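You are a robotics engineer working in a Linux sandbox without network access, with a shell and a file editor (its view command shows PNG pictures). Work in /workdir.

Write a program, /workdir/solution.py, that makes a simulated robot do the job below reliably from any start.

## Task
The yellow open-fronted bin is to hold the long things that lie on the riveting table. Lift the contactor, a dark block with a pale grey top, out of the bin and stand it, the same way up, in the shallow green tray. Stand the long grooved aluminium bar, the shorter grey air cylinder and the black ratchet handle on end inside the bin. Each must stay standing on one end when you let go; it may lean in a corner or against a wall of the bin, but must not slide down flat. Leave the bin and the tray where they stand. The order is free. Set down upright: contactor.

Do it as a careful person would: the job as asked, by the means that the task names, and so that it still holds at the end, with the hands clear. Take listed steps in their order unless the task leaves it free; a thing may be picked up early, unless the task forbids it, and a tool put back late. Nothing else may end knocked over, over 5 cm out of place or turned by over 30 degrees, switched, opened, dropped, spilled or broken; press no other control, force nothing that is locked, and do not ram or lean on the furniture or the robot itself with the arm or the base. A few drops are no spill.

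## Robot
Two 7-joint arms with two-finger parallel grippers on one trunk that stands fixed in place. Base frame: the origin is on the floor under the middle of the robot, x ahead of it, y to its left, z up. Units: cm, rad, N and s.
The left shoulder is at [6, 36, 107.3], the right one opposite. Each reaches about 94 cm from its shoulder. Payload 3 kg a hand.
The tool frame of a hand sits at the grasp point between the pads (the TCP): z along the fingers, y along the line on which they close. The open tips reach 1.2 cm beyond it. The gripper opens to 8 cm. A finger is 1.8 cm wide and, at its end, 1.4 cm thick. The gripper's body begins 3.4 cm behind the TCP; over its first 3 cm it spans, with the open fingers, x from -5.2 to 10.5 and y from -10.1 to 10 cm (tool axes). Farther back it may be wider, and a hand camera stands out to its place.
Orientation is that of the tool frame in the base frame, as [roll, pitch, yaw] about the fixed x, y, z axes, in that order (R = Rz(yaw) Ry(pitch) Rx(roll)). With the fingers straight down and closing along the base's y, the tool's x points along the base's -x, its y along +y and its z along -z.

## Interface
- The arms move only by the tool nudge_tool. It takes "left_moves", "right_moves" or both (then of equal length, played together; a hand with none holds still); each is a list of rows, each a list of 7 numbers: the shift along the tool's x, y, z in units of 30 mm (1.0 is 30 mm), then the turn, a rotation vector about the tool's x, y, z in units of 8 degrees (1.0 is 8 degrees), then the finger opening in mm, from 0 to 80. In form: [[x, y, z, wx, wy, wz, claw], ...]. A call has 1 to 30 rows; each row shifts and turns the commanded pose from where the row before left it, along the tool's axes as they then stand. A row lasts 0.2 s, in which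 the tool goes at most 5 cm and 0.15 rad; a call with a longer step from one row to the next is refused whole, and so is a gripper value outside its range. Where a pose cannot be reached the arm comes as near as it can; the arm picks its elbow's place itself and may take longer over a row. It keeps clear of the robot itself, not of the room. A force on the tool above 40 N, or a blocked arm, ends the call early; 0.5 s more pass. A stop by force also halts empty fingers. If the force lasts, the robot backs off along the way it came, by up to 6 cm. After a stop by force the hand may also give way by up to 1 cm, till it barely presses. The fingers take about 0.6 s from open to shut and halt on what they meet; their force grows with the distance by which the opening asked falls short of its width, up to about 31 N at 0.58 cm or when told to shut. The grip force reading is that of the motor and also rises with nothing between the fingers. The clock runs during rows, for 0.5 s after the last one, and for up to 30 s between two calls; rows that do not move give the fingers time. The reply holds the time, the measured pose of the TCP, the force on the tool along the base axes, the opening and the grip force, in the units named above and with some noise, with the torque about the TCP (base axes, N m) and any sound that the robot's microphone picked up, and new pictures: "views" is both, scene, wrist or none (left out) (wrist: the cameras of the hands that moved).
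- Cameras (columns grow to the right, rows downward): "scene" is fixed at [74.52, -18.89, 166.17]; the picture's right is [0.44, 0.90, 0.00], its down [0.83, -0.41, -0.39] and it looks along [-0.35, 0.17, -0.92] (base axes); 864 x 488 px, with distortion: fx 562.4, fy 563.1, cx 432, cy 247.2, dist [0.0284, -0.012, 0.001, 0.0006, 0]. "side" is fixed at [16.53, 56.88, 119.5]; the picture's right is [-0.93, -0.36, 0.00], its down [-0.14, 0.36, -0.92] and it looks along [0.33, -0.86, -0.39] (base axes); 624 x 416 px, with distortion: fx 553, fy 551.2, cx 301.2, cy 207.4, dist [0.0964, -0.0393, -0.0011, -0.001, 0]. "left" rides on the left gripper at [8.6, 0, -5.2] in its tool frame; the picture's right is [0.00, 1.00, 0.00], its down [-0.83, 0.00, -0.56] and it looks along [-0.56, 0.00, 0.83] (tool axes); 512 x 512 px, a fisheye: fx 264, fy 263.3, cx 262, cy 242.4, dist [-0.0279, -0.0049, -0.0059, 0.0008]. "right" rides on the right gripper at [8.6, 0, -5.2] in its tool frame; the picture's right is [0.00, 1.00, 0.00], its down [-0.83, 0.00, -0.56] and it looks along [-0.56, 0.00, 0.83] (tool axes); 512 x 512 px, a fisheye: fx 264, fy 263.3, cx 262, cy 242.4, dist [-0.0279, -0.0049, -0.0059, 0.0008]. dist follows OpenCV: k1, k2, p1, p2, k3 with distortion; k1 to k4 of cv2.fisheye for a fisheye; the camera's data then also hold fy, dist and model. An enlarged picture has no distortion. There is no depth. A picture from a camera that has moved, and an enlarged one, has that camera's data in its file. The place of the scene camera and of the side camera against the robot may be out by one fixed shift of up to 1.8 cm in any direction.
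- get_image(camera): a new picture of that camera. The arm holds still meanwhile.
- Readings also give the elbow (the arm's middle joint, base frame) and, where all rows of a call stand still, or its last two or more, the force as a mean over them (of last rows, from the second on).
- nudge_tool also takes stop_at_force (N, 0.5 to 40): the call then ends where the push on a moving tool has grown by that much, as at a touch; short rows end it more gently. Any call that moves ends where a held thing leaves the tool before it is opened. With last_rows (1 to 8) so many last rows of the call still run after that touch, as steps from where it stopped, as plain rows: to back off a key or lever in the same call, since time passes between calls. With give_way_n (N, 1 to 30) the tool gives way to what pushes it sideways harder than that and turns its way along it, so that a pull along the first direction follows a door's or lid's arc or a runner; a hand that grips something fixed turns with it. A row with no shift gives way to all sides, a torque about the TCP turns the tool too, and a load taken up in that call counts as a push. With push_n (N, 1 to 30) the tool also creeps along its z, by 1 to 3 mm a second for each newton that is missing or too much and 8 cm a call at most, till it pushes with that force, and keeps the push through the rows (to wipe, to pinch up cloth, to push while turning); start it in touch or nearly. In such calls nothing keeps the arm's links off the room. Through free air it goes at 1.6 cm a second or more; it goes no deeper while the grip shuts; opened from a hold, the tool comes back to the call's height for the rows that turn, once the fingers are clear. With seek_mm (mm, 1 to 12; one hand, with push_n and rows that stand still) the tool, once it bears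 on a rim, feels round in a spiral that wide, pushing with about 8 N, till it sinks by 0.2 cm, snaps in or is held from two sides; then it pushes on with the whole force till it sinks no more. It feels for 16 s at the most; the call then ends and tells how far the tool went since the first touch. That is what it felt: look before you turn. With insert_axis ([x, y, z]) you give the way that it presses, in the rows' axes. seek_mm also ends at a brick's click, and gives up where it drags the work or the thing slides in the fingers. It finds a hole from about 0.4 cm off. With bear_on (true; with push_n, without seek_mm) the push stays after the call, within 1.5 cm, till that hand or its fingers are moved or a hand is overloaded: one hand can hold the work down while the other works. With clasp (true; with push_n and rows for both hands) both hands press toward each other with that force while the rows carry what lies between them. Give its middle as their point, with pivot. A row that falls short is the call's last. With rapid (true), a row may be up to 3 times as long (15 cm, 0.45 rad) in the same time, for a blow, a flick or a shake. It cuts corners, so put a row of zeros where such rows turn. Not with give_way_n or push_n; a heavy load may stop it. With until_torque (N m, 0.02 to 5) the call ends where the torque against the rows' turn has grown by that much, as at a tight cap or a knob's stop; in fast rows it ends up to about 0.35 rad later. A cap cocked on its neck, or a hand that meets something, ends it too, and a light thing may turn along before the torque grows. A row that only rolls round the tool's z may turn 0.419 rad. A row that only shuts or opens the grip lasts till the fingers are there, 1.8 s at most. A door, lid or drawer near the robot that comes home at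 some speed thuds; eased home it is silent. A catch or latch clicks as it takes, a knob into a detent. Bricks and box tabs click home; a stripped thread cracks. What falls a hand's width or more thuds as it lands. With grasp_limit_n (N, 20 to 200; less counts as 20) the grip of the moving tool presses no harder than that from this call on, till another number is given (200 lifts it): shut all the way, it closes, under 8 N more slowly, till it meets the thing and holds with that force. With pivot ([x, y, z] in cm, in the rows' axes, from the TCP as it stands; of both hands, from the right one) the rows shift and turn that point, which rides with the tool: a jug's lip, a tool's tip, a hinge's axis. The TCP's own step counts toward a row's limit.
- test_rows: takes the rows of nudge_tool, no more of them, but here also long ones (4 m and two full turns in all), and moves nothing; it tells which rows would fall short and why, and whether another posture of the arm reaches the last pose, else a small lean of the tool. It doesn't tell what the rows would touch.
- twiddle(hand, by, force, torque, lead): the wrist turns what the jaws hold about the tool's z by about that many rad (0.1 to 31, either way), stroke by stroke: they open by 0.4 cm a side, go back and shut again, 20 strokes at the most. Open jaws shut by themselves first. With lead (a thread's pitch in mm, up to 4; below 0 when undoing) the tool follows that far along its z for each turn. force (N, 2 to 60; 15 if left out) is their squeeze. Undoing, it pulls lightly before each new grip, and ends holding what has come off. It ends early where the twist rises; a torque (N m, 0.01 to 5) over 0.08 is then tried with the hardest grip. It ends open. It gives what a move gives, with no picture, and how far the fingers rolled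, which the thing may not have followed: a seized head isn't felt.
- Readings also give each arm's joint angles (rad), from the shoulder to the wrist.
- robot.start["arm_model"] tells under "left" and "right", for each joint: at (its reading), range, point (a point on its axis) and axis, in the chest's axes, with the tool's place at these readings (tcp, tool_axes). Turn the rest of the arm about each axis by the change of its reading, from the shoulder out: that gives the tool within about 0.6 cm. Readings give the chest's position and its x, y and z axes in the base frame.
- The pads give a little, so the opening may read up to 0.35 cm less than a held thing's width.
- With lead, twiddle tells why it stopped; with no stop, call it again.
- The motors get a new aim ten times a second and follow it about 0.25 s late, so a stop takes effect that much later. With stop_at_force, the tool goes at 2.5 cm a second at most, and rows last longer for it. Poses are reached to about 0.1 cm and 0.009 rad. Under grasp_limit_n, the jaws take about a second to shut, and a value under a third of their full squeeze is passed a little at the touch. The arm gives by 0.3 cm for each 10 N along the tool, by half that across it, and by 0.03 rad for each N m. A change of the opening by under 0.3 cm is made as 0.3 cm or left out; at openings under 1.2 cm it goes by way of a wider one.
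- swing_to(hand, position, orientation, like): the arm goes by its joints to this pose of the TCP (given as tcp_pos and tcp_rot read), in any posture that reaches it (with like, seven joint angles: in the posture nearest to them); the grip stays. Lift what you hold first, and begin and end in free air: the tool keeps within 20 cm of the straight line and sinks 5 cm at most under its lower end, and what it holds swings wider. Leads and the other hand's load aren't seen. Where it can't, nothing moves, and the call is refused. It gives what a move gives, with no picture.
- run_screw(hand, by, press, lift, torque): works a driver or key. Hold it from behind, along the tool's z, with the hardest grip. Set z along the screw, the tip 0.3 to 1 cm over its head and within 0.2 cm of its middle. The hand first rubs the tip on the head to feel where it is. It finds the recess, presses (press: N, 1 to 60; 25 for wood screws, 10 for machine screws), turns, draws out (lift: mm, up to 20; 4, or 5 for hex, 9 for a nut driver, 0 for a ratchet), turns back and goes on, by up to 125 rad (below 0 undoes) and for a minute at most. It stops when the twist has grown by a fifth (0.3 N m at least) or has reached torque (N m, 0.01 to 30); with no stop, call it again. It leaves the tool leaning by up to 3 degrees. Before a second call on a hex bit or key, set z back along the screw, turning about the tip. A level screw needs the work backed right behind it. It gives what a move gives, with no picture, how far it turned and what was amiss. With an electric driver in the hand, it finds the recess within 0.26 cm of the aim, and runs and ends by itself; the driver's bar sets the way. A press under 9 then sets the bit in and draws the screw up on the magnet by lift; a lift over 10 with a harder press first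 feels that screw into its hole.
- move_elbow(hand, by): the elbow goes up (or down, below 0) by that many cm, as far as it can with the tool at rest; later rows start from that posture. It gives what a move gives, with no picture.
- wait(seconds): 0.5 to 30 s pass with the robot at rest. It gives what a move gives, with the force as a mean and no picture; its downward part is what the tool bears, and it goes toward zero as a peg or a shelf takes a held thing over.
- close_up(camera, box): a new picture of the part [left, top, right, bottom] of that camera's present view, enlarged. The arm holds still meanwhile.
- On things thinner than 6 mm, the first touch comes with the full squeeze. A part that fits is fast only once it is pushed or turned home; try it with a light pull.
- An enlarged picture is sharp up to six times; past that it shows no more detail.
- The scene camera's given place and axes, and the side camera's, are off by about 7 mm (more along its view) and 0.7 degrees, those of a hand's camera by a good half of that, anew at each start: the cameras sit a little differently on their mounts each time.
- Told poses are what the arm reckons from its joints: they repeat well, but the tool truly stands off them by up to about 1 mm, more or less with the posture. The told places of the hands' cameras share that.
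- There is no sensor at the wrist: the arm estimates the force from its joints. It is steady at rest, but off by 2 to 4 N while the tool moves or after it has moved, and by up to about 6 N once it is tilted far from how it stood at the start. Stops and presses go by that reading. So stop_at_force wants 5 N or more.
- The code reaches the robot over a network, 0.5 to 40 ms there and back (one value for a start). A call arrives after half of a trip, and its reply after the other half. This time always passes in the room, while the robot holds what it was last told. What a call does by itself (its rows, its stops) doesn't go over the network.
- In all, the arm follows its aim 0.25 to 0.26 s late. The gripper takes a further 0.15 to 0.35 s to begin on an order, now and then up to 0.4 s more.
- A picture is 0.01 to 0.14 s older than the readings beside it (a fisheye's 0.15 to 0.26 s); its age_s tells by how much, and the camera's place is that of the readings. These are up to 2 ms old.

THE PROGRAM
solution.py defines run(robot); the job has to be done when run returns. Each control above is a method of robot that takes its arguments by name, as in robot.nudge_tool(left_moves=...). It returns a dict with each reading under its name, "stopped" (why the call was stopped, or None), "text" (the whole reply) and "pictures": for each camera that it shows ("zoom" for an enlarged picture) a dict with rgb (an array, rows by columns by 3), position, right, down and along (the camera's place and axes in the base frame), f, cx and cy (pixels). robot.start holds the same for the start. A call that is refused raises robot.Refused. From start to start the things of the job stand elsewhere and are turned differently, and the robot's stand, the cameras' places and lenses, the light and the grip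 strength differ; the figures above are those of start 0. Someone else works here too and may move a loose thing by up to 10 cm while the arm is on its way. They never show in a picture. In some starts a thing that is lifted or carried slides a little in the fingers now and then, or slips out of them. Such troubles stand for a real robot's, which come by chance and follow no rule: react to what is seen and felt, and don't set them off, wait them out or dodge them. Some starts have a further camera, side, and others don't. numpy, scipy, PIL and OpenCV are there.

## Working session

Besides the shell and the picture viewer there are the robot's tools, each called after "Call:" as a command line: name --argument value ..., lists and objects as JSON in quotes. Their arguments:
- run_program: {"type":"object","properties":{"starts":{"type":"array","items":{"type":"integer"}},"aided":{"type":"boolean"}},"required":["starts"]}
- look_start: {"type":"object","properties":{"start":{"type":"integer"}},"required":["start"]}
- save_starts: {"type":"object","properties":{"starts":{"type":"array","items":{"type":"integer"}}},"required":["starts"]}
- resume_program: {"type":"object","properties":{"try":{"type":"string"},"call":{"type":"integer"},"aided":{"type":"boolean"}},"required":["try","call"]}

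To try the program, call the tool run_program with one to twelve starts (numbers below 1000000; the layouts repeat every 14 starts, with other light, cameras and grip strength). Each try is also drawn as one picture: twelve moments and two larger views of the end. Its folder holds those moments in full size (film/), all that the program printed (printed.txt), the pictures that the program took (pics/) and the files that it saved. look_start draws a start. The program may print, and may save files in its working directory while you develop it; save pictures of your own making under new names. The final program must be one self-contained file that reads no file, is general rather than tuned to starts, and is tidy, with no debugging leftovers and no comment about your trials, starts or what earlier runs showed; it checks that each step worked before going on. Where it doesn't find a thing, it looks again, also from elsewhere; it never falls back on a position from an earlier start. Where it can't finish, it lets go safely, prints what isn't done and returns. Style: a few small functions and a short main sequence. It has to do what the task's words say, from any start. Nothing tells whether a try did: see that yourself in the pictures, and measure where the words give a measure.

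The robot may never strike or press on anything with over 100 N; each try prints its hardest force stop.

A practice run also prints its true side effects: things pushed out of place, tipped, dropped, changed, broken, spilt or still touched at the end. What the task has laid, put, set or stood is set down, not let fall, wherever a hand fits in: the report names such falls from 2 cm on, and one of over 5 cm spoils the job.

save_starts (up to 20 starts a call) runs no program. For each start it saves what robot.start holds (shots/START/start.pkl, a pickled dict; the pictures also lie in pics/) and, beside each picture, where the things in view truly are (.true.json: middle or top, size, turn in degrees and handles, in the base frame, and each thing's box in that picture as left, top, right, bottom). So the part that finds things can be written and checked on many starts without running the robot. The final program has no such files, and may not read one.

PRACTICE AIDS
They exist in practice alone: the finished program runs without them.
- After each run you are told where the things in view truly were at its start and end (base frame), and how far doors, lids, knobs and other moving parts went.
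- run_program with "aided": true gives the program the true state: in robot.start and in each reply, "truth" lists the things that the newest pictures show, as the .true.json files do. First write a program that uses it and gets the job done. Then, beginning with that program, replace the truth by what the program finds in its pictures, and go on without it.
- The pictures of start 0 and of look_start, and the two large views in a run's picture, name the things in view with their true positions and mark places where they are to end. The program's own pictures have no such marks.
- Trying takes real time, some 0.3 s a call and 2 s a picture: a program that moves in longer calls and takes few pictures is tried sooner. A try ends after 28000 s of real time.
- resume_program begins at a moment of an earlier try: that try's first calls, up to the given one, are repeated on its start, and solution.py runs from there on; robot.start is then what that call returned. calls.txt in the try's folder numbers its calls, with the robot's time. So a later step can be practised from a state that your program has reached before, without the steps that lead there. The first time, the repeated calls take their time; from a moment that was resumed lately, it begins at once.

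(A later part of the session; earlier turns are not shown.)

```bash
cd /workdir && cat src/a_geom.py src/b_shapes.py src/c_vision.py
```

```text
"""Stand the contactor in the tray, then stand the bar, the ratchet handle and the air cylinder on end in the bin.

Things are found by laying the edges of their shapes over the pictures. A lying thing is gripped aslant near one end,
raised on its foot, carried low into the bin and lowered till it bears on the floor. Each step is checked by sight and
by the fingers, and is begun again from what is seen if it went wrong.
"""
import itertools
from collections import namedtuple
from functools import cache, cached_property, partial

import cv2
import numpy as np
from scipy.spatial import ConvexHull
from scipy.spatial.transform import Rotation

inv = np.linalg.inv
norm = np.linalg.norm


# ---------------------------------------------------------------- poses (4 x 4, cm and degrees)

def shift(x=0.0, y=0.0, z=0.0):
    pose = np.eye(4)
    pose[:3, 3] = x, y, z
    return pose


def turn(axis, degrees):
    pose = np.eye(4)
    pose[:3, :3] = Rotation.from_euler(axis, degrees, degrees=True).as_matrix()
    return pose


def spin(axis, degrees):
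    """One turn about the axis for each of the angles."""
    poses = np.tile(np.eye(4), (len(degrees), 1, 1))
    poses[:, :3, :3] = Rotation.from_rotvec(np.outer(degrees, axis), degrees=True).as_matrix()
    return poses


def apply(pose, points):
    return points @ np.swapaxes(pose[..., :3, :3], -1, -2) + pose[..., None, :3, 3]


def rotvec(pose):
    return Rotation.from_matrix(pose[..., :3, :3]).as_rotvec(degrees=True)


def heading(vector):
    return np.degrees(np.arctan2(vector[1], vector[0]))


def apart(a, b):
    """Distance and angle between two poses."""
    return norm(a[:3, 3] - b[:3, 3]), norm(rotvec(inv(a) @ b))


def near(a, b, distance, angle):
    return bool(np.all(np.less(apart(a, b), (distance, angle))))


# ---------------------------------------------------------------- shapes

class Part:
    """A convex piece. tone: 1 has the thing's tint, -1 its opposite, 0 plain edges, None nothing to see.
    weight: how much its edges count in a picture."""

    def __init__(self, corners, tone=0, weight=1):
        self.corners, self.tone, self.weight = np.array(corners, float), tone, weight
        hull = ConvexHull(self.corners)
        self.planes = np.unique(hull.equations.round(5), axis=0)
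        samples = []
        for i, j in itertools.combinations(range(len(hull.simplices)), 2):
            shared = np.intersect1d(hull.simplices[i], hull.simplices[j])
            faces = hull.equations[[i, j], :3]
            if len(shared) == 2 and faces[0] @ faces[1] < 0.999:
                a, b = self.corners[shared]
                count = int(np.ceil(norm(b - a) / 0.6))
                samples += [(a + (b - a) * (k + 0.5) / count, (b - a) / count, *faces) for k in range(count)]
        self.edges = np.array(samples)  # point, step along the edge, normals of its two faces

    def distance(self, points):
        return (self.planes[:, :3] @ points.T + self.planes[:, 3:]).max(0)

    def hides(self, points, eye):
        """Does the piece lie between each point and the eye?"""
        here = points @ self.planes[:, :3].T + self.planes[:, 3] + 0.03
        there = self.planes[:, :3] @ eye + self.planes[:, 3] + 0.03
        cut = here / (here - there + 1e-12)
        return np.where(there < here, cut, 0).max(1).clip(0) < np.where(there >= here, cut, 1).min(1).clip(None, 1)


def span(value):
    return value if isinstance(value, tuple) else (-value, value)


def box(x, y, z, *look):
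    return Part(list(itertools.product(span(x), span(y), span(z))), *look)


def prism(axis, ends, outline, *look):
    return Part([np.insert(np.array(corner, float), axis, end) for corner in outline for end in span(ends)], *look)


def circle(radius, a=0.0, b=0.0):
    return [(a + radius * np.cos(t), b + radius * np.sin(t)) for t in np.arange(12) * np.pi / 6]


def octagon(a, b, bevel):
    (a0, a1), (b0, b1) = span(a), span(b)
    return ([(u, v) for u in (a0, a1) for v in (b0 + bevel, b1 - bevel)]
            + [(u, v) for u in (a0 + bevel, a1 - bevel) for v in (b0, b1)])


def fingers(gap):
    parts = []
    for s in (-1, 1):
        def across(*outline):
            return [(s * (gap / 2 + y), z) for y, z in outline]
        parts += [prism(0, 0.87, across((0.15, -0.46), (0.15, 1.05), (0.85, 1.05), (0.85, -0.46)), -1),
                  prism(0, 0.9, across((0.85, -0.46), (0.85, 1.15), (1.36, 1.15), (1.36, -0.46)), 1),
                  prism(0, 1.0, across((0.83, -0.46), (1.36, -0.46), (2.6, -2.15), (1.8, -2.15)), 1),
                  prism(0, 1.05, across((1.2, -2.15), (2.65, -2.1), (2.65, -3.4), (1.2, -3.4)), None)]
    return parts


SIDES = (-1, 1)
CHEEK = ((-11, 0), (-11, 5.2), (-5.5, 12.5), (11, 12.5), (11, 0))
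# Origins lie under the middle of the foot. The bin opens toward its -y; a long thing's length is its z.
SHAPES = {
    "bin": [prism(0, (7.25 * s, 7.6 * s), CHEEK, 1) for s in SIDES]
    + [box((7.25 * s, 7.95 * s), (-5.5, 11), (11.3, 12.5), 1) for s in SIDES]
    + [box(7.6, (10.6, 11), (0, 12.5), 1), box(7.6, (-11, -10.6), (0, 5.2), 1), box(7.6, 11, (0, 0.4), None)],
    "tray": [box(7.9, (5.2 * s, 5.9 * s), (3.0, 3.7), 1) for s in SIDES]
    + [box((7.2 * s, 7.9 * s), 5.9, (3.0, 3.7), 1) for s in SIDES]
    + [box(7.6, (5.2 * s, 5.6 * s), (0, 3.0), None) for s in SIDES]
    + [box((7.2 * s, 7.6 * s), 5.6, (0, 3.0), None) for s in SIDES] + [box(7.6, 5.6, (0, 0.3), None)],
    "tape": [prism(2, (0, 1.8), circle(3.1), 1)],
    "contactor": [box(2.15, 3.5, (0, 4.8), None), prism(1, 1.68, octagon(2.2, (4.5, 7.25), 0.25), 1)]
    + [prism(2, (4.8, 4.9), circle(0.3, x, 2.65 * s), 1) for x in (-1.45, -0.48, 0.48, 1.45) for s in SIDES],
    "bar": [box((0.4 * a, 1.5 * a), (0.41 * b, 1.46 * b), (0, 17.8), 1) for a in SIDES for b in SIDES]
    + [box(0.6, 0.6, (0, 17.8))],
    "cylinder": [box(1.4, 1.4, (0, 0.8)), prism(2, (0.8, 8.5), octagon(1.27, 1.27, 0.25)), box(1.4, 1.4, (8.5, 9.3)),
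                 prism(2, (9.3, 11.9), circle(0.3), -1, 3), prism(2, (10.9, 11.4), circle(0.6), -1, 3)]
    + [prism(1, (2.05, 2.85), circle(0.47, 0, z), 1, 1.5) for z in (0.45, 8.8)],
    "ratchet": [prism(0, 1.1, octagon(1.28, (0.05, 7.95), 0.55), 1), box(0.45, 0.56, (7.9, 13.5), 1),
                prism(0, 1.1, circle(1.15, 0, 14.4), 1)],
}
TOPPLED = [box(2.15, 3.5, (0, 4.8)), SHAPES["contactor"][1]]
DARK, PALE = (-0.33,) * 3, (0.33,) * 3
TINTS = {"bin": (0.5, 0.3, -0.8), "tray": (-1.0, 1.4, -0.4), "tape": (0.8, -0.5, -0.3), "contactor": (0, 0.3, 0.7),
         "bar": PALE, "cylinder": DARK, "ratchet": DARK}
LENGTH = {"contactor": 7.2, "bar": 17.8, "cylinder": 12.0, "ratchet": 15.7}
BALANCE = {"contactor": 3.3, "bar": 8.9, "cylinder": 4.7, "ratchet": 5.8}
LYING = {"bar": ((0, 1.5),), "ratchet": ((0, 1.1), (90, 1.28)),  # roll, height of the axis
         "cylinder": ((0, 1.4), (180, 1.4), (90, 1.4)), "contactor": ((0, 2.45),)}
PALM = box(2.2, 10.2, (-11, -3.4), None)
LONG = ("bar", "ratchet", "cylinder")
TABLE = 75.0


def centre_of(name, pose):
    return (pose @ shift(z=LENGTH.get(name, 0) / 2))[:3, 3]


def upright(pose):
    return pose[2, 2] > 0.7


def looks(name, pose):
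    """The parts by which a thing is known in a picture. The contactor's dark base only helps once it has toppled."""
    return TOPPLED if name == "contactor" and not upright(pose) else SHAPES[name]


def resting(name, fallen):
    """The ways in which a thing rests on the table, with its middle over the origin. A fallen one may rest any way."""
    standing = [shift(z=TABLE + 0.3 * (name == "contactor"))]
    lying = [shift(z=TABLE + height) @ turn("y", 90) @ turn("z", roll) @ shift(z=-LENGTH[name] / 2)
             for roll, height in LYING.get(name, ())]
    return standing + lying if fallen else lying if name in LONG else standing


BOUNDS = {name: box(*zip(corners.min(0), corners.max(0)))
          for name, corners in ((name, np.vstack([part.corners for part in parts])) for name, parts in SHAPES.items())}
RELEASE = {"contactor": 5.6, "bar": 5.2, "cylinder": 6.7, "ratchet": 4.6, "tape": 8.0}
TIPPING = {"bar": 9.0, "cylinder": 17.0, "ratchet": 11.0}  # the slant beyond which a standing thing falls over


# ---------------------------------------------------------------- seeing

def blur(image, sigma):
    return cv2.GaussianBlur(image, (0, 0), sigma)


def edge_field(image, tint, grain):
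    """Four channels: the edges' direction as a doubled angle, and the rise of the tint along x and y."""
    smooth = np.log(blur(image, grain) + 12)
    gx, gy = (cv2.Sobel(smooth, -1, dx, 1 - dx, scale=grain / 8) for dx in (1, 0))
    tx, ty = gx @ np.float32(tint), gy @ np.float32(tint)
    plain = blur((gx ** 2 + gy ** 2).sum(2), 2.5 * grain) + 3 * 0.02 ** 2
    tinted = np.sqrt(blur(tx ** 2 + ty ** 2, 2.5 * grain) + 0.04 ** 2)
    return np.dstack([(gx ** 2 - gy ** 2).sum(2) / plain, 2 * (gx * gy).sum(2) / plain, tx / tinted, ty / tinted])


def edge_code(step, side):
    """What edge_field reads on an edge that runs along step, with the tint on the given side."""
    x, y = np.moveaxis(step / (norm(step, axis=-1, keepdims=True) + 1e-9), -1, 0)
    return np.stack([y * y - x * x, -2 * x * y, side * y, -side * x], -1)


def outline(parts, pose, eye, blockers=()):
    """The pieces of edge that the eye sees: their middles, steps, tinted sides and weights."""
    shown = [part for part in parts if part.tone is not None]
    point, step, face_a, face_b = np.concatenate([part.edges for part in shown]).transpose(1, 0, 2)
    tone, stress = np.concatenate([np.tile((part.tone, part.weight), (len(part.edges), 1)) for part in shown]).T
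    own_eye = apply(inv(pose), eye)[0]
    ray = (own_eye - point) / norm(own_eye - point, axis=1, keepdims=True)
    a, b = (face_a * ray).sum(1) > 0, (face_b * ray).sum(1) > 0
    seen = (a != b) | (a & b & ((face_a * face_b).sum(1) < 0.6))
    across = np.cross(step, ray)
    weight = norm(across, axis=1)
    side = np.sign((across * (face_a + face_b)).sum(1)) * (a != b)
    beyond = point + 0.1 * across * (side / (weight + 1e-9))[:, None] - 30 * ray
    for part in parts:
        seen &= ~part.hides(point + 0.04 * (face_a + face_b), own_eye)
        tone = tone * ~(part.hides(beyond, own_eye) & (tone == part.tone))
    for others, place in blockers:
        for part in others:
            seen &= ~part.hides(apply(inv(place) @ pose, point), apply(inv(place), eye)[0])
    across, weight = across[seen], weight[seen]
    alike = (across @ across.T / (np.outer(weight, weight) + 1e-9)) ** 2 @ weight
    return point[seen], step[seen], (side * tone)[seen], stress[seen] * weight * np.sqrt(weight.sum() / (alike + 3))


class View:
    """A picture with its camera. error is the camera's true place less the told one."""

    def __init__(self, picture, error=(0, 0, 0), blockers=()):
        self.camera, self.blockers, self.fields = picture, list(blockers), {}
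        self.image = picture["rgb"].astype(np.float32)
        self.axes = np.array([picture["right"], picture["down"], picture["along"]])
        self.eye = np.array(picture["position"]) + error

    def project(self, points):
        camera = self.camera
        x, y, z = np.moveaxis((points - self.eye) @ self.axes.T, -1, 0)
        k = camera.get("dist", np.zeros(5))
        if camera.get("model") == "fisheye":
            radius = np.hypot(x, y) + 1e-9
            angle = np.arctan2(radius, z)
            scale = np.where(angle < 1.05, angle * np.polyval([*k[3::-1], 1], angle ** 2), 9) / radius
            u, v = x * scale, y * scale
        else:
            x, y = x / z.clip(1), y / z.clip(1)
            r2 = (x * x + y * y).clip(0, 2)
            scale = np.polyval([k[4], k[1], k[0], 1], r2)
            u = x * scale + 2 * k[2] * x * y + k[3] * (r2 + 2 * x * x)
            v = y * scale + 2 * k[3] * x * y + k[2] * (r2 + 2 * y * y)
        focal = camera["f"], camera.get("fy", camera["f"])
        return np.float32(np.stack([u, v], -1) * focal + (camera["cx"], camera["cy"]))

    def shows(self, points):
        pixels = self.project(points)
        return ((pixels > 2) & (pixels < np.array(self.image.shape[1::-1]) - 3)).all(-1)

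    def field(self, tint, grain, spread):
        if (tint, grain) not in self.fields:
            self.fields[tint, grain] = edge_field(self.image, tint, grain)
        return blur(self.fields[tint, grain], spread) if spread > 0.5 else self.fields[tint, grain]

    def fit(self, parts, tint, pose, moves, reach, blockers=()):
        """Shift and turn the pose, by moves(offsets), till the shape lies on the picture's edges. Returns how well
        it does so, which is less for a partly hidden shape, and the pose."""
        scale = self.camera["f"] / norm(apply(pose, np.mean([part.corners.mean(0) for part in parts], 0)) - self.eye)
        grain = max(0.8, round(0.07 * scale, 1))
        offsets = np.array(list(itertools.product(np.linspace(-1, 1, 5), repeat=3)))
        for level in itertools.count():
            if level % 2 == 0:
                point, step, side, weight = outline(parts, pose, self.eye, [*self.blockers, *blockers])
                weight = weight * self.shows(apply(pose, point))
                if weight.sum() < 3:
                    return 0.0, pose
            poses = moves(pose, offsets * reach)
            start, end = self.project(apply(poses, point - step / 2)), self.project(apply(poses, point + step / 2))
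            read = cv2.remap(self.field(tint, grain, 0.2 * reach * scale), (start + end) / 2, None, cv2.INTER_LINEAR)
            scores = (read * edge_code(end - start, side)).sum(2) @ weight / (weight @ (1 + abs(side)) + 5)
            pose, reach = poses[scores.argmax()], reach * 0.55
            if reach < 0.06:
                return scores.max() * np.sqrt(weight.sum() / outline(parts, pose, self.eye)[3].sum()), pose

    def search(self, name, rest, centre, reach, count):
        """Likely poses of a thing that rests like this somewhere round centre, the best first."""
        cell, half, parts = 0.3, 48, looks(name, rest)
        corners = apply(rest, np.concatenate([part.corners for part in parts if part.tone is not None]))
        level = corners[:, 2].max() - 0.5
        line = np.arange(-reach - half * cell, reach + half * cell, cell)
        ground = np.stack(np.broadcast_arrays(centre[0] + line, centre[1] + line[:, None], level), -1)
        flat = cv2.remap(self.image, self.project(ground), None, cv2.INTER_LINEAR, borderMode=cv2.BORDER_REPLICATE)
        field = cv2.split(blur(edge_field(flat, TINTS[name], 0.7), 0.8) * self.shows(ground)[..., None].astype("f"))
        point, step, side, weight = outline(parts, rest, np.array([0.0, 0.0, 5000.0]))
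        weight = weight * (apply(rest, point)[:, 2] > level - 2.4)
        found = []
        for yaw in range(0, 360, 5):
            pose = turn("z", yaw) @ rest
            column, row = np.round(apply(pose, point)[:, :2] / cell).astype(int).T + half
            kernel = np.zeros((2 * half + 1, 2 * half + 1, 4), np.float32)
            np.add.at(kernel, (row, column), edge_code((step @ pose[:3, :3].T)[:, :2], -side) * weight[:, None])
            score = sum(cv2.filter2D(f, -1, k) for f, k in zip(field, cv2.split(kernel)) if k.any())
            score = score[half:-half, half:-half].copy()
            for _ in range(3):
                _, best, _, (i, j) = cv2.minMaxLoc(score)
                cv2.circle(score, (i, j), 10, 0, -1)
                found.append((best, shift(*ground[j + half, i + half, :2]) @ pose))
        poses = []
        for _, pose in sorted(found, key=lambda item: -item[0]):
            if len(poses) < count and all(apart(pose, other)[0] > 2.5 or apart(pose, other)[1] > 25 for other in poses):
                poses.append(pose)
        return poses


def shifting(pose, offsets):
    steps = np.tile(np.eye(4), (len(offsets), 1, 1))
    steps[:, :3, 3] = offsets
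    return pose @ steps


def sliding(name):
    """The moves of a thing on level ground."""
    def moves(pose, offsets):
        middle = shift(*centre_of(name, pose))
        return shifting(middle, offsets * (1, 1, 0)) @ spin((0, 0, 1), 7 * offsets[:, 2]) @ inv(middle) @ pose
    return moves


def slipping(hand):
    """The moves of a long thing between the pads of this hand: round the pads, across and lengthwise."""
    def moves(pose, offsets):
        turned = spin((0, 1, 0), 7 * offsets[:, 0]) @ inv(hand) @ pose
        return hand @ shifting(np.eye(4), offsets * (0, 0.4, 0)) @ shifting(turned, offsets * (0, 0, 1))
    return moves
```

```bash
cd /workdir && cat src/d_arm.py src/e_plan.py
```

```text
# ---------------------------------------------------------------- the arms

class Trouble(Exception):
    """A step did not go as it should."""


def stance(position, course, tilt):
    """A hand with its fingers closing level: the camera is opposite the course, and rises with the tilt."""
    return shift(*position) @ turn("z", course) @ turn("y", 180 + tilt)


def course_of(hand):
    return heading(hand[:3, 1]) - 90


def raised(pose, height):
    return shift(z=height - pose[2, 3]) @ pose


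def between(start, end, pivot=(0, 0, 0), step=3.0, long_way=False):
    """Hand poses after start, up to end, that take the pivot along a straight line."""
    yaw = (course_of(end) - course_of(start) + 180) % 360 - 180
    yaw -= 360 * np.sign(yaw) * long_way
    tilt = rotvec(inv(start) @ turn("z", -yaw) @ end)
    a, b = apply(start, np.array(pivot)), apply(end, np.array(pivot))
    angle = np.hypot(yaw, norm(tilt))
    count = int(max((norm(b - a) + np.radians(angle) * norm(pivot)) / step, angle / 6.5)) + 1
    share = np.arange(1, count + 1) / count
    poses = spin((0, 0, yaw), share) @ start @ spin(tilt, share)
    poses[:, :3, 3] = a + share[:, None] * (b - a) - poses[:, :3, :3] @ pivot
    return poses


class Arm:
    """One arm: its readings, its geometry and its moves."""

    def __init__(self, robot, side):
        self.robot, self.side, self.model, self.tried = robot, side, robot.start["arm_model"][side], []
        self.sign = 1 if side == "left" else -1
        self.low, self.high = np.transpose(self.model["range"])
        self.chest = shift(*robot.start["chest position"])
        self.chest[:3, :3] = np.transpose(robot.start["chest axes"])
        self.tool = shift(*self.model["tcp"])
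        self.tool[:3, :3] = np.transpose(self.model["tool_axes"])
        self.read(robot.start)
        self.calibrate(robot.start["pictures"][side])
        self.shoulder = apply(self.chest, np.array(self.model["point"][0]))[0]
        self.home, self.ready = self.halt(33, 52, 30), self.halt(38, 10, -40)

    def halt(self, ahead, aside, course):
        """A posture with the hand high over the table's level."""
        return self.reach(self.joints[None], stance((ahead, aside * self.sign, 108), course * self.sign, 0), 40)[0][0]

    def read(self, reply):
        self.pose = shift(*reply[self.side + "_tcp_pos"])
        self.pose[:3, :3] = Rotation.from_euler("xyz", reply[self.side + "_tcp_rot"]).as_matrix()
        self.joints = np.array(reply[self.side + "_joint angles"])
        self.gap = reply[self.side + "_finger_gap"]
        return reply["stopped"]

    def chain(self, postures):
        """The hand's pose and the joints' points and axes in each posture."""
        frame, points, axes = np.tile(self.chest, (len(postures), 1, 1)), [], []
        for point, axis, angle in zip(self.model["point"], self.model["axis"], (postures - self.model["at"]).T):
            frame = frame @ shift(*point)
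            points.append(frame[:, :3, 3])
            axes.append(frame[:, :3, :3] @ axis)
            frame = frame @ spin(axis, np.degrees(angle)) @ inv(shift(*point))
        return frame @ self.tool, np.stack(points, 1), np.stack(axes, 1)

    def reach(self, postures, target, rounds):
        """Bring each posture to the target with the least turning, as the arm does. Also tells which got there."""
        for _ in range(rounds):
            hand, points, axes = self.chain(postures)
            miss = np.c_[(target - hand)[:, :3, 3] / 50, np.radians(rotvec(target @ inv(hand)))]
            effect = np.concatenate([np.cross(axes, hand[:, None, :3, 3] - points) / 50, axes], 2)
            damped = effect.swapaxes(1, 2) @ effect + 1e-3 * np.eye(6)
            step = (effect @ np.linalg.solve(damped, miss[..., None]))[..., 0]
            postures = np.clip(postures + step / (norm(step, axis=1, keepdims=True) / 0.5).clip(1), self.low, self.high)
        return postures, norm(miss, axis=1) < 0.02

    def spans(self, pose):
        return norm((pose @ shift(z=-21))[:3, 3] - self.shoulder) < 80.5

    def postures(self, target):
        """A spread of postures with the hand at the target."""
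        spread = np.random.default_rng(0).uniform(-1, 1, (40, 7)) * (1.2, 0.5, 1.4, 0.5, 1.2, 0.7, 2.8)
        postures, there = self.reach(spread + (0, 0.2, 0, 1.9, 0, 1.0, -0.8), target, 25)
        return postures[there]

    def links(self, postures):
        """Middles of balls that cover the forearm and the wrist."""
        hand, points, _ = self.chain(postures)
        behind = apply(hand, np.array([(0, 0, -16), (0, 0, -22)]))
        return np.concatenate([behind, np.linspace(points[:, 3], points[:, 4], 5, axis=1)], 1)

    def follow(self, postures, path, room):
        """Where each posture ends along the path, and how hard the way is for it (infinite where it fails)."""
        trail, strain = [], np.zeros(len(postures))
        for pose in path:
            postures, there = self.reach(postures, pose, 6 if room.lenient else 2)
            slack = np.minimum(postures - self.low, self.high - postures).min(1).clip(None, postures[:, 3] - 0.45)
            able = there & (slack > (0.03 if room.lenient else 0.09))
            strain = np.maximum(strain, np.where(able, 0.3 / slack.clip(0.01), np.inf))
            trail.append(postures)
            if np.isinf(strain).all():
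                return postures, strain
        balls = self.links(np.concatenate(trail))
        free = room(balls, 11).reshape(len(path), len(postures), -1).min((0, 2)) - 6
        return postures, np.where(free > 0, strain + 0.3 * (4 - free).clip(0), np.inf)

    def play(self, path, gap, **options):
        """Move through the poses. Returns why the arm stopped, if it did."""
        for first in range(0, len(path), 30):
            poses = np.concatenate([[self.pose], path[first:first + 30]])
            steps = inv(poses[:-1]) @ poses[1:]
            rows = np.c_[steps[:, :3, 3] / 3, rotvec(steps) / 8, np.full(len(steps), 10 * min(gap, 8))]
            stopped = self.read(self.robot.nudge_tool(**{self.side + "_moves": rows.tolist()}, **options))
            if stopped:
                return stopped
            if not near(self.pose, poses[-1], 0.8, 2):
                return "the arm fell short"

    def move(self, target, gap, step=3.0, **options):
        stopped = self.play(between(self.pose, target, step=step), gap, **options)
        if stopped:
            raise Trouble(stopped)

    def grip(self, gap):
        self.play([self.pose] * 3, gap)

    def swing(self, posture):
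        """Turn the joints to the posture, in stages short enough to stay on the straight way."""
        stages = int(np.ceil(abs(posture - self.joints).max() / 1.3 - 0.02))
        for like in np.linspace(self.joints, posture, stages + 1)[1:]:
            hand = self.chain(like[None])[0][0]
            angles = Rotation.from_matrix(hand[:3, :3]).as_euler("xyz")
            stopped = self.read(self.robot.swing_to(hand=self.side, position=hand[:3, 3].tolist(),
                                                    orientation=angles.tolist(), like=like.tolist()))
            if stopped:
                raise Trouble(stopped)

    def calibrate(self, picture):
        """Find where the hand's camera truly sits, from the open fingers in its picture."""
        score, seen = View(picture).fit(fingers(self.gap), PALE, self.pose, shifting, 1.3)
        self.camera_error = -(inv(self.pose) @ seen)[:3, 3] * (score > 0.6)

    def view(self):
        reply = self.robot.get_image(camera=self.side)
        return View(reply["pictures"][self.side], self.pose[:3, :3] @ self.camera_error,
                    [(fingers(self.gap) + [PALM], self.pose)])


# ---------------------------------------------------------------- planning

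Grasp = namedtuple("Grasp", "cost pose foot gap")  # foot: the thing's pose with its z toward the end that goes up
Way = namedtuple("Way", "cost index carry place")
Plan = namedtuple("Plan", "cost name arm posture grasp grasps places final")

HOVER = TABLE + 27
# Each grip: its cost, its distance from the foot, the hand's tilt.
END_GRIPS = {"bar": ((0, 15.6, 44), (0.6, 15.6, 33), (1, 16.3, 46), (1.2, 15.6, 22)),
             "ratchet": ((0, 12.0, 46), (2, 14.4, 44), (2.5, 14.4, 33)),
             "cylinder": ((0, 7.2, 42), (0.6, 7.2, 33), (1.2, 7.2, 24)), "contactor": ((0, 6.7, 44), (0.6, 6.7, 36))}
STANDS = {"bar": ((3.2, 5.6), (-3.2, 5.6)), "cylinder": ((0, -5.8),),  # in the bin's axes
          "ratchet": ((-3.2, 2.0), (3.2, 2.0), (-1.8, 0.2), (1.8, 0.2))}
# The riveter stands behind the bin. In the bin's axes: its base, its air regulator and its frame.
RIVETER = [box((-32, 56), (19, 90), (0, 10)), box((-15, 14), (19, 90), (0, 21)), box((-32, 56), (25, 90), (0, 100))]
POSTS = ((6, 36, 8, 114), (6, -36, 8, 114), (0, 0, 4, 200))  # the arms' columns and the mast: x, y, radius, top


def skin(x, y, z):
    """Points a centimetre apart over the faces of a box."""
    lines = [np.linspace(a, b, int(np.ceil(abs(b - a))) + 1) for a, b in map(span, (x, y, z))]
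    points = np.stack(np.meshgrid(*lines, indexing="ij"), -1)
    outer = np.ones(points.shape[:3], bool)
    outer[1:-1, 1:-1, 1:-1] = False
    return points[outer]


HAND = np.vstack([skin(1.9, 10.2, (-3.4, -11)), skin((-5.3, -3.1), 1.6, (-4.6, -8.2)),
                  apply(shift(8.5, 0, -5.6) @ turn("y", -34), skin(1.3, 1.3, (0, -2.6))),
                  np.linspace((2.7, 0, -9), (8, 0, -7), 6), np.c_[circle(4.5), np.full(12, -11)],
                  np.c_[circle(8), np.full(12, -12.5)]])


@cache
def hand_points(gap):
    return np.vstack([HAND] + [skin(0.9, (s * gap / 2, s * (gap / 2 + 1.4)), (1.2, -0.6)) for s in SIDES]
                     + [skin(1, (s * (gap / 2 + 0.9), s * (gap / 2 + 2.7)), (-1.8, -3.4)) for s in SIDES])


@cache
def thing_points(name):
    return np.concatenate([part.edges[::2, 0] for part in SHAPES[name]])


class Room:
    """The free space among the table, the riveter, the robot's posts and the things, with one of these left out.
    A plan is made with some margin to spare, and carried out in a lenient room."""

    def __init__(self, things, without=None, lenient=False):
        self.bin, self.lenient = things.get("bin"), lenient
        self.things = {name: pose for name, pose in things.items() if name != without}

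    def __call__(self, points, reach=3):
        """How far the points keep from everything."""
        points = points.reshape(-1, 3)
        free = points[:, 2] - TABLE + 0.6
        for x, y, radius, top in POSTS:
            free = np.minimum(free, np.maximum(norm(points[:, :2] - (x, y), axis=1) - radius, points[:, 2] - top))
        for name, pose in self.things.items():
            local = apply(inv(pose), points)
            if name == "bin":
                free = np.min([free] + [part.distance(local) for part in RIVETER], 0)
            close = np.flatnonzero(BOUNDS[name].distance(local) < reach)
            if len(close):
                free[close] = np.min([free[close]] + [part.distance(local[close]) for part in SHAPES[name]], 0)
        return free + 0.12 * self.lenient

    @staticmethod
    def cells(points):
        return tuple(np.moveaxis((2 * points[..., :2] + 200).astype(int).clip(0, 499), -1, 0))

    @cached_property
    def relief(self):
        """A map, two cells to the centimetre, of the height at which a point passes safely over the things."""
        relief = np.full((500, 500), TABLE + 2.0, np.float32)
        for name, pose in self.things.items():
            points = apply(pose, thing_points(name))
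            np.maximum.at(relief, self.cells(points), points[:, 2] + 2.1)
        return cv2.dilate(relief, cv2.getStructuringElement(cv2.MORPH_ELLIPSE, (7, 7)))

    def over(self, path, points, least):
        """The path raised, by even ramps, just so far that the hand's points pass over the things."""
        moved, index = apply(path, points), np.arange(len(path))
        needed = (self.relief[self.cells(moved)] - moved[..., 2]).max(1).clip(least)
        lifts = (needed - 2.4 * abs(index - index[:, None])).max(1)
        return np.array([shift(z=lift) @ pose for lift, pose in zip(lifts, path)])


def side_grasps(cost, foot, along, course, tilt, gap, height=1.9):
    """A grasp of a lying thing, and two more with the hand off to a side: the closing fingers draw the thing over."""
    hand = stance(raised(foot @ shift(z=along), TABLE + height)[:3, 3], course, tilt)
    yield Grasp(cost, hand, foot, gap)
    for aside in (-1.7, 1.7):
        yield Grasp(cost + 2, hand @ shift(y=aside), hand @ shift(y=aside) @ inv(hand) @ foot, gap + 2.5)


def end_grasps(name, pose):
    """Slanting grasps by the end that is to be the top, so that a quarter turn of the wrist stands the thing up."""
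    height = 1.9 if name in LONG else 3.4
    for foot in [pose] + [pose @ shift(z=LENGTH[name]) @ turn("x", 180)] * (name == "bar"):
        for cost, along, tilt in END_GRIPS[name]:
            yield from side_grasps(cost, foot, along, heading(foot[:3, 2]), tilt, RELEASE[name] + 0.3, height)


def middle_grasps(name, pose):
    """Grasps from above near the balance point, to lay a long thing down elsewhere."""
    for flip, tilt, off in itertools.product((0, 180), (0, -25, 25), (0, -2, 2)):
        cost = abs(tilt) / 40 + abs(off) / 2
        yield from side_grasps(cost, pose, BALANCE[name] + off, heading(pose[:3, 2]) + flip, tilt, 5.5)


def block_grasps(name, pose):
    """Grasps of the toppled contactor from above, by its base or its top, and shallow where there is little room."""
    for flip, tilt, along, lift in itertools.product((0, 180), (0, 12, 20, 28), (3.3, 2.3, 4.2, 1.3, 6.2), (0.6, 2.0)):
        hand = stance((shift(z=lift) @ pose @ shift(z=along))[:3, 3], heading(pose[:3, 2]) + flip, tilt)
        yield Grasp(tilt / 40 + abs(along - BALANCE[name]) / 3 + lift / 2, hand, pose, 8 if along < 5 else 5.5)


def top_grasps(name, pose):
    """Grasps of a standing thing near its top."""
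    grips = ([(cost, along, tilt - 90) for cost, along, tilt in END_GRIPS[name]] if name in LONG
             else [(abs(tilt - 6) / 25, 6.5, tilt) for tilt in (6, 2, 11, 22, -10, -22)])
    for yaw, (cost, along, tilt) in itertools.product((0, 180, 90, 270), grips):
        across = yaw % 180 / 90
        yield Grasp(cost + 1.5 * across, pose @ stance((0, 0, along), yaw, tilt), pose, RELEASE[name] + 0.4 + across)


def round_grasps(name, pose):
    """Grasps of the roll of tape from above, across its outside."""
    foot = shift(*pose[:3, 3])
    return [Grasp(abs(tilt) / 25, foot @ stance((0, 0, 1.8), course, tilt), foot, RELEASE[name])
            for course in range(0, 360, 15) for tilt in (0, 20, -20, 35, -35)]


def final_grasps(name, pose):
    return list((top_grasps if upright(pose) else end_grasps)(name, pose))


def relay_grasps(name, pose):
    return list((top_grasps if upright(pose) else middle_grasps if name in LONG else block_grasps)(name, pose))


def final_places(name, things, held):
    """Hand poses that stand the held thing where it belongs, each with its cost."""
    level = turn("z", -course_of(inv(held))) @ inv(held)
    if name == "contactor":
        return [(np.hypot(x, y) / 3, things["tray"] @ shift(x, y, 0.3) @ turn("z", yaw) @ level)
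                for x, y in ((0, 0), (-2.8, 0), (2.8, 0)) for yaw in range(0, 360, 30)]
    return [(abs(yaw) / 60, things["bin"] @ shift(x, y, 0.4) @ turn("z", 90 + yaw) @ level)
            for x, y in STANDS[name] for yaw in (0, -20, 20, -40, 40, -65, 65)]


def leaning(name, held, places):
    """The places, and dearer ones at which the thing is set down a little aslant."""
    foot = shift(*held[:3, 3])
    return places + [(cost + 1 + 5 * abs(share), place @ foot @ turn("y", share * TIPPING[name]) @ inv(foot))
                     for cost, place in places for share in (-0.4, -0.2, 0.2, 0.4) if name in LONG]


def hover(arm, pose):
    """A pose high over the given one, drawn in toward the shoulder where the arm would be stretched."""
    wrist = (pose @ shift(z=-21))[:2, 3] - arm.shoulder[:2]
    return shift(*wrist * min(0, 71 / norm(wrist) - 1)) @ raised(pose, HOVER)


def through(start, *poses, **options):
    return np.concatenate([between(a, b, **options) for a, b in zip((start, *poses), poses)])


def approach(arm, grasp):
    return through(hover(arm, grasp), shift(z=10) @ grasp, grasp)


def leaving(arm, place):
    """The way back from a thing that the hand has let go of: out along the fingers, then up."""
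    back = place @ shift(z=-4)
    return np.concatenate([between(place, back, step=1.0), through(back, shift(z=6) @ back, hover(arm, back))])


def rising(start, held, angle):
    """The way on which a lying thing is raised by the angle while its foot stays at the table."""
    heel = (inv(start) @ raised(start @ held, TABLE))[:3, 3]
    return between(start, shift(z=0.3) @ start @ shift(*heel) @ turn("y", -angle) @ shift(*-heel), heel, 2.0)


def tracks(foot, goal, room):
    """Lines on the table for a foot on its way to the goal: into the bin over its low front, out of it square across
    its side, or straight. Each comes with the corner at which the hand has done its turning, and the least height."""
    (x, y, _), (goal_x, goal_y, _) = apply(inv(room.bin), np.array([foot, goal]))
    if abs(x) > 7.6 > abs(goal_x) and goal_y > -11:
        halts = apply(room.bin, np.array([(11 * np.sign(x), -14, 0)] * int(y > -13) + [(goal_x, -14, 0)]))
        yield from ((np.vstack([foot, halts, goal]), corner + 1, 0) for corner in range(len(halts) + 1))
    beside = [apply(room.bin, np.array([(goal_x.clip(-12, 12), y, 0)]))] * int(abs(x) < 7.6 < abs(goal_x))
    yield from ((np.vstack([foot, *beside, goal]), len(beside) + 1, least) for least in (0, 15))


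def carrying(name, start, held, place, track, long_way, room):
    """A way from start to above the place that stays low, so that a thing that slips does not fall far. None if it
    is not clear."""
    (line, corner, least), foot = track, held[:3, 3]
    marks = np.r_[0, norm(np.diff(line[:, :2], axis=0), axis=1).cumsum()]
    turning = between(start, shift(*line[0] - line[-1] + (marks[corner], 0, 0)) @ place, foot, 2.2, long_way)
    onward = np.arange(marks[-1], marks[corner], -2)[::-1]
    gone = np.r_[np.linspace(0, marks[corner], len(turning) + 1), onward]
    poses = np.array([start, *turning] + [place] * len(onward))
    feet = np.c_[np.interp(gone, marks, line[:, 0]), np.interp(gone, marks, line[:, 1]), np.full(len(gone), TABLE)]
    poses[:, :3, 3] = feet - poses[:, :3, :3] @ foot
    hand, load = hand_points(4), apply(held, thing_points(name))
    across = room.over(poses, np.vstack([hand, load]), least)
    lift = between(start, across[0], step=2.0)
    path = np.concatenate([lift, across[1::2], between(across[-1], place)])
    if room(apply(shift(z=1) @ path, load)).min() > -0.1 and room(apply(path, hand)).min() > 0.35:
        return np.concatenate([lift, across[1:]])


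def exposure(carry, held):
    """The cost of a way: its length, counted more where the thing is high."""
    return (2.5 + ((carry @ held)[:, 2, 3] - TABLE) ** 2 / 9).sum() / 130


def clear_places(name, held, places, room):
    """The places with room for the thing and the opened hand, the cheapest first."""
    hand, load, options = hand_points(RELEASE[name]), apply(held, thing_points(name)), []
    for cost, place in places:
        free = room(apply(np.array([place, place @ shift(z=-2), place @ shift(z=-4)]), hand)).min()
        if free > 0.35 and room(apply(shift(z=1.5) @ place, load)).min() > (1.45 if name in LONG else 0.9):
            options.append((cost + 1.5 * max(0, 1.5 - free), place))
    return sorted(options, key=lambda option: option[0])


def best_way(arm, postures, strain, name, start, held, places, room, limit=np.inf):
    """The easiest way, under the limit, on which one of the postures takes the held thing to one of the places."""
    best, foot = None, start @ held
    erects = places and foot[2, 2] < 0.3 < (places[0][1] @ held)[2, 2] and foot[2, 3] < TABLE + 2.5
    options = [(cost, place, track, long_way) for cost, place in places
               for track in tracks(foot[:3, 3], (place @ held)[:3, 3], room) for long_way in (False, True)
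               if not long_way or abs((course_of(place) - course_of(start) + 180) % 360 - 180) > 60]
    for extra, angle in ((0, 90), (0.3, 70), (0.6, 35), (1.4, 0)) if erects else ((0, 0),):
        rise = rising(start, held, angle)
        if room(apply(rise, hand_points(4))).min() < 0.35:
            continue
        risen, first = arm.follow(postures, rise, room)
        first = np.maximum(first, strain)
        for cost, place, track, long_way in options:
            if extra + cost + first.min() + 0.6 >= limit:
                break
            carry = carrying(name, rise[-1], held, place, track, long_way, room)
            total = np.inf if carry is None else extra + cost + exposure(carry, held)
            if total + first.min() < limit:
                path = np.concatenate([carry, between(carry[-1], place), leaving(arm, place)[3:]])
                total = total + np.maximum(first, arm.follow(risen, path, room)[1])
                if total.min() < limit:
                    best, limit = Way(total.min(), total.argmin(), np.concatenate([rise, carry]), place), total.min()
    return best


def grasp_room(grasp, room):
    """How far the open hand keeps from other things as it comes down to the grasp."""
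    return room(apply(between(shift(z=14) @ grasp.pose, grasp.pose, step=2.0), hand_points(grasp.gap))).min()


def draws_outward(name, grasp, things):
    """Would the grasp draw a thing that lies before the bin still nearer to the table's edge?"""
    before, after = (apply(inv(things["bin"]), centre_of(name, pose))[0, 1] for pose in (things[name], grasp.foot))
    return after < min(before - 0.5, -15)


def make_plan(arms, things, name, grasps, places, limit, final):
    """The easiest grasp, arm and posture, under the limit, from which the thing can be taken to one of its places."""
    room, options, best = Room(things, name), [], None
    for grasp in grasps(name, things[name]):
        free = grasp_room(grasp, room)
        if free > 0.35:
            options.append((grasp.cost + 1.5 * max(0, 1.0 - free) + 4 * draws_outward(name, grasp, things), grasp))
    for (cost, grasp), arm in itertools.product(sorted(options, key=lambda option: option[0]), arms):
        cost += 0.8 * sum(near(grasp.pose, pose, 1, 5) for pose in arm.tried)
        if cost + 1.2 > limit:
            continue
        held, high = inv(grasp.pose) @ grasp.foot, hover(arm, grasp.pose)
        goals = clear_places(name, held, [goal for goal in places(held) if arm.spans(goal[1])], room)
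        postures = arm.postures(high) if goals and arm.spans(grasp.pose) else []
        if len(postures):
            low, strain = arm.follow(postures, approach(arm, grasp.pose), room)
            strain = strain + 0.05 * norm(postures - arm.home, axis=1)
            able = [i for i in np.flatnonzero(strain < limit) if swing_route(arm, arm.home, postures[i], things)]
            way = able and best_way(arm, low[able], strain[able], name, grasp.pose, held, goals, room, limit - cost)
            if way:
                limit = cost + way.cost
                best = Plan(limit, name, arm, postures[able[way.index]], grasp, grasps, places, final)
    return best


def direct_plan(arms, things, name, limit=7.0):
    return make_plan(arms, things, name, final_grasps, partial(final_places, name, things), limit, True)


def good_spots(arms, things, name, ground):
    """Poses on the free table, within the points of ground, from which the thing has an easy way to its place."""
    room, hull, spots = Room(things, name), ConvexHull(ground).equations, []
    rest = raised(things[name], TABLE) if upright(things[name]) else things[name]
    rest = turn("z", -heading(rest[:3, 0 if upright(rest) else 2])) @ shift(*-centre_of(name, rest)[:2]) @ rest
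    for x, y, yaw in itertools.product(range(-28, 50, 4), range(-17, 14, 4), range(0, 360, 30)):
        pose = things["bin"] @ shift(x, y, -TABLE) @ turn("z", 90 + yaw) @ rest
        if (hull @ (*(pose @ shift(z=BALANCE[name]))[:2, 3], 1)).max() < 0:
            grasp = final_grasps(name, pose)[0]
            free = min(room(apply(shift(z=2) @ pose, thing_points(name))).min(),
                       room(apply(shift(z=1) @ grasp.pose, hand_points(8))).min())
            if free > 1.5:
                spots.append((min(yaw, 360 - yaw) / 90 + apart(pose, things[name])[0] / 25 - min(free, 3) / 2, pose))
    tried = []
    for cost, pose in sorted(spots, key=lambda spot: spot[0]):
        if len(tried) < 40 and not any(near(pose, other, 7, 20) for other in tried):
            tried.append(pose)
            plan = direct_plan(arms, {**things, name: pose}, name, 5.5)
            if plan:
                yield cost + plan.cost - 3, pose


def relay_plan(arms, things, name, ground):
    """A plan that only lays the thing down where it is easier to take."""
    def places(spots, held):
        return [(cost + 1.5, pose @ inv(held)) for cost, pose in spots]

    if any(arm.spans(grasp.pose) and grasp_room(grasp, Room(things, name)) > 0.35
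           for grasp in relay_grasps(name, things[name]) for arm in arms):
        spots, plan = good_spots(arms, things, name, ground), None
        while not plan and (some := list(itertools.islice(spots, 4))):
            plan = make_plan(arms, things, name, relay_grasps, partial(places, some), 14, False)
        return plan


def restoring_plan(arms, things, spot):
    """A plan that takes the tape back to the spot."""
    return make_plan(arms, things, "tape", round_grasps, lambda held: [(0, shift(*spot) @ inv(held))], 14, False)


def next_plan(arms, things, left, ground):
    """The contactor has to go first. The cylinder, which stands in front of the others, goes last if it can."""
    due = left[:1] if "contactor" in left else left
    first = [name for name in due if name != "cylinder"] or due
    plans = itertools.chain((direct_plan(arms, things, name) for name in first),
                            (relay_plan(arms, things, name, ground) for name in first),
                            (direct_plan(arms, things, name, 14) for name in due),
                            (relay_plan(arms, things, name, ground) for name in due if name not in first))
    return next(filter(None, plans), None)


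def swing_route(arm, start, end, things, detours=0):
    """Postures by which the arm gets from start to end in free air: straight, by way of a halt near the robot, or by
    one of so many detours."""
    room, strays = Room(things), np.random.default_rng(0).normal((start + arm.ready) / 2, 0.5, (detours, 7))
    strays = strays.clip(arm.low + 0.3, arm.high - 0.3)
    for route in [[end], [arm.ready, end], [arm.home, end]] + [[halt, arm.ready, end] for halt in strays]:
        postures = np.concatenate([np.linspace(a, b, 12) for a, b in zip([start] + route, route)])
        spare = np.minimum(room(apply(arm.chain(postures)[0], HAND[::5]), 4).reshape(len(postures), -1).min(1) - 3,
                           room(arm.links(postures), 8).reshape(len(postures), -1).min(1) - 7)
        if spare.min() > min(0, spare[0] - 0.3):
            return route
```

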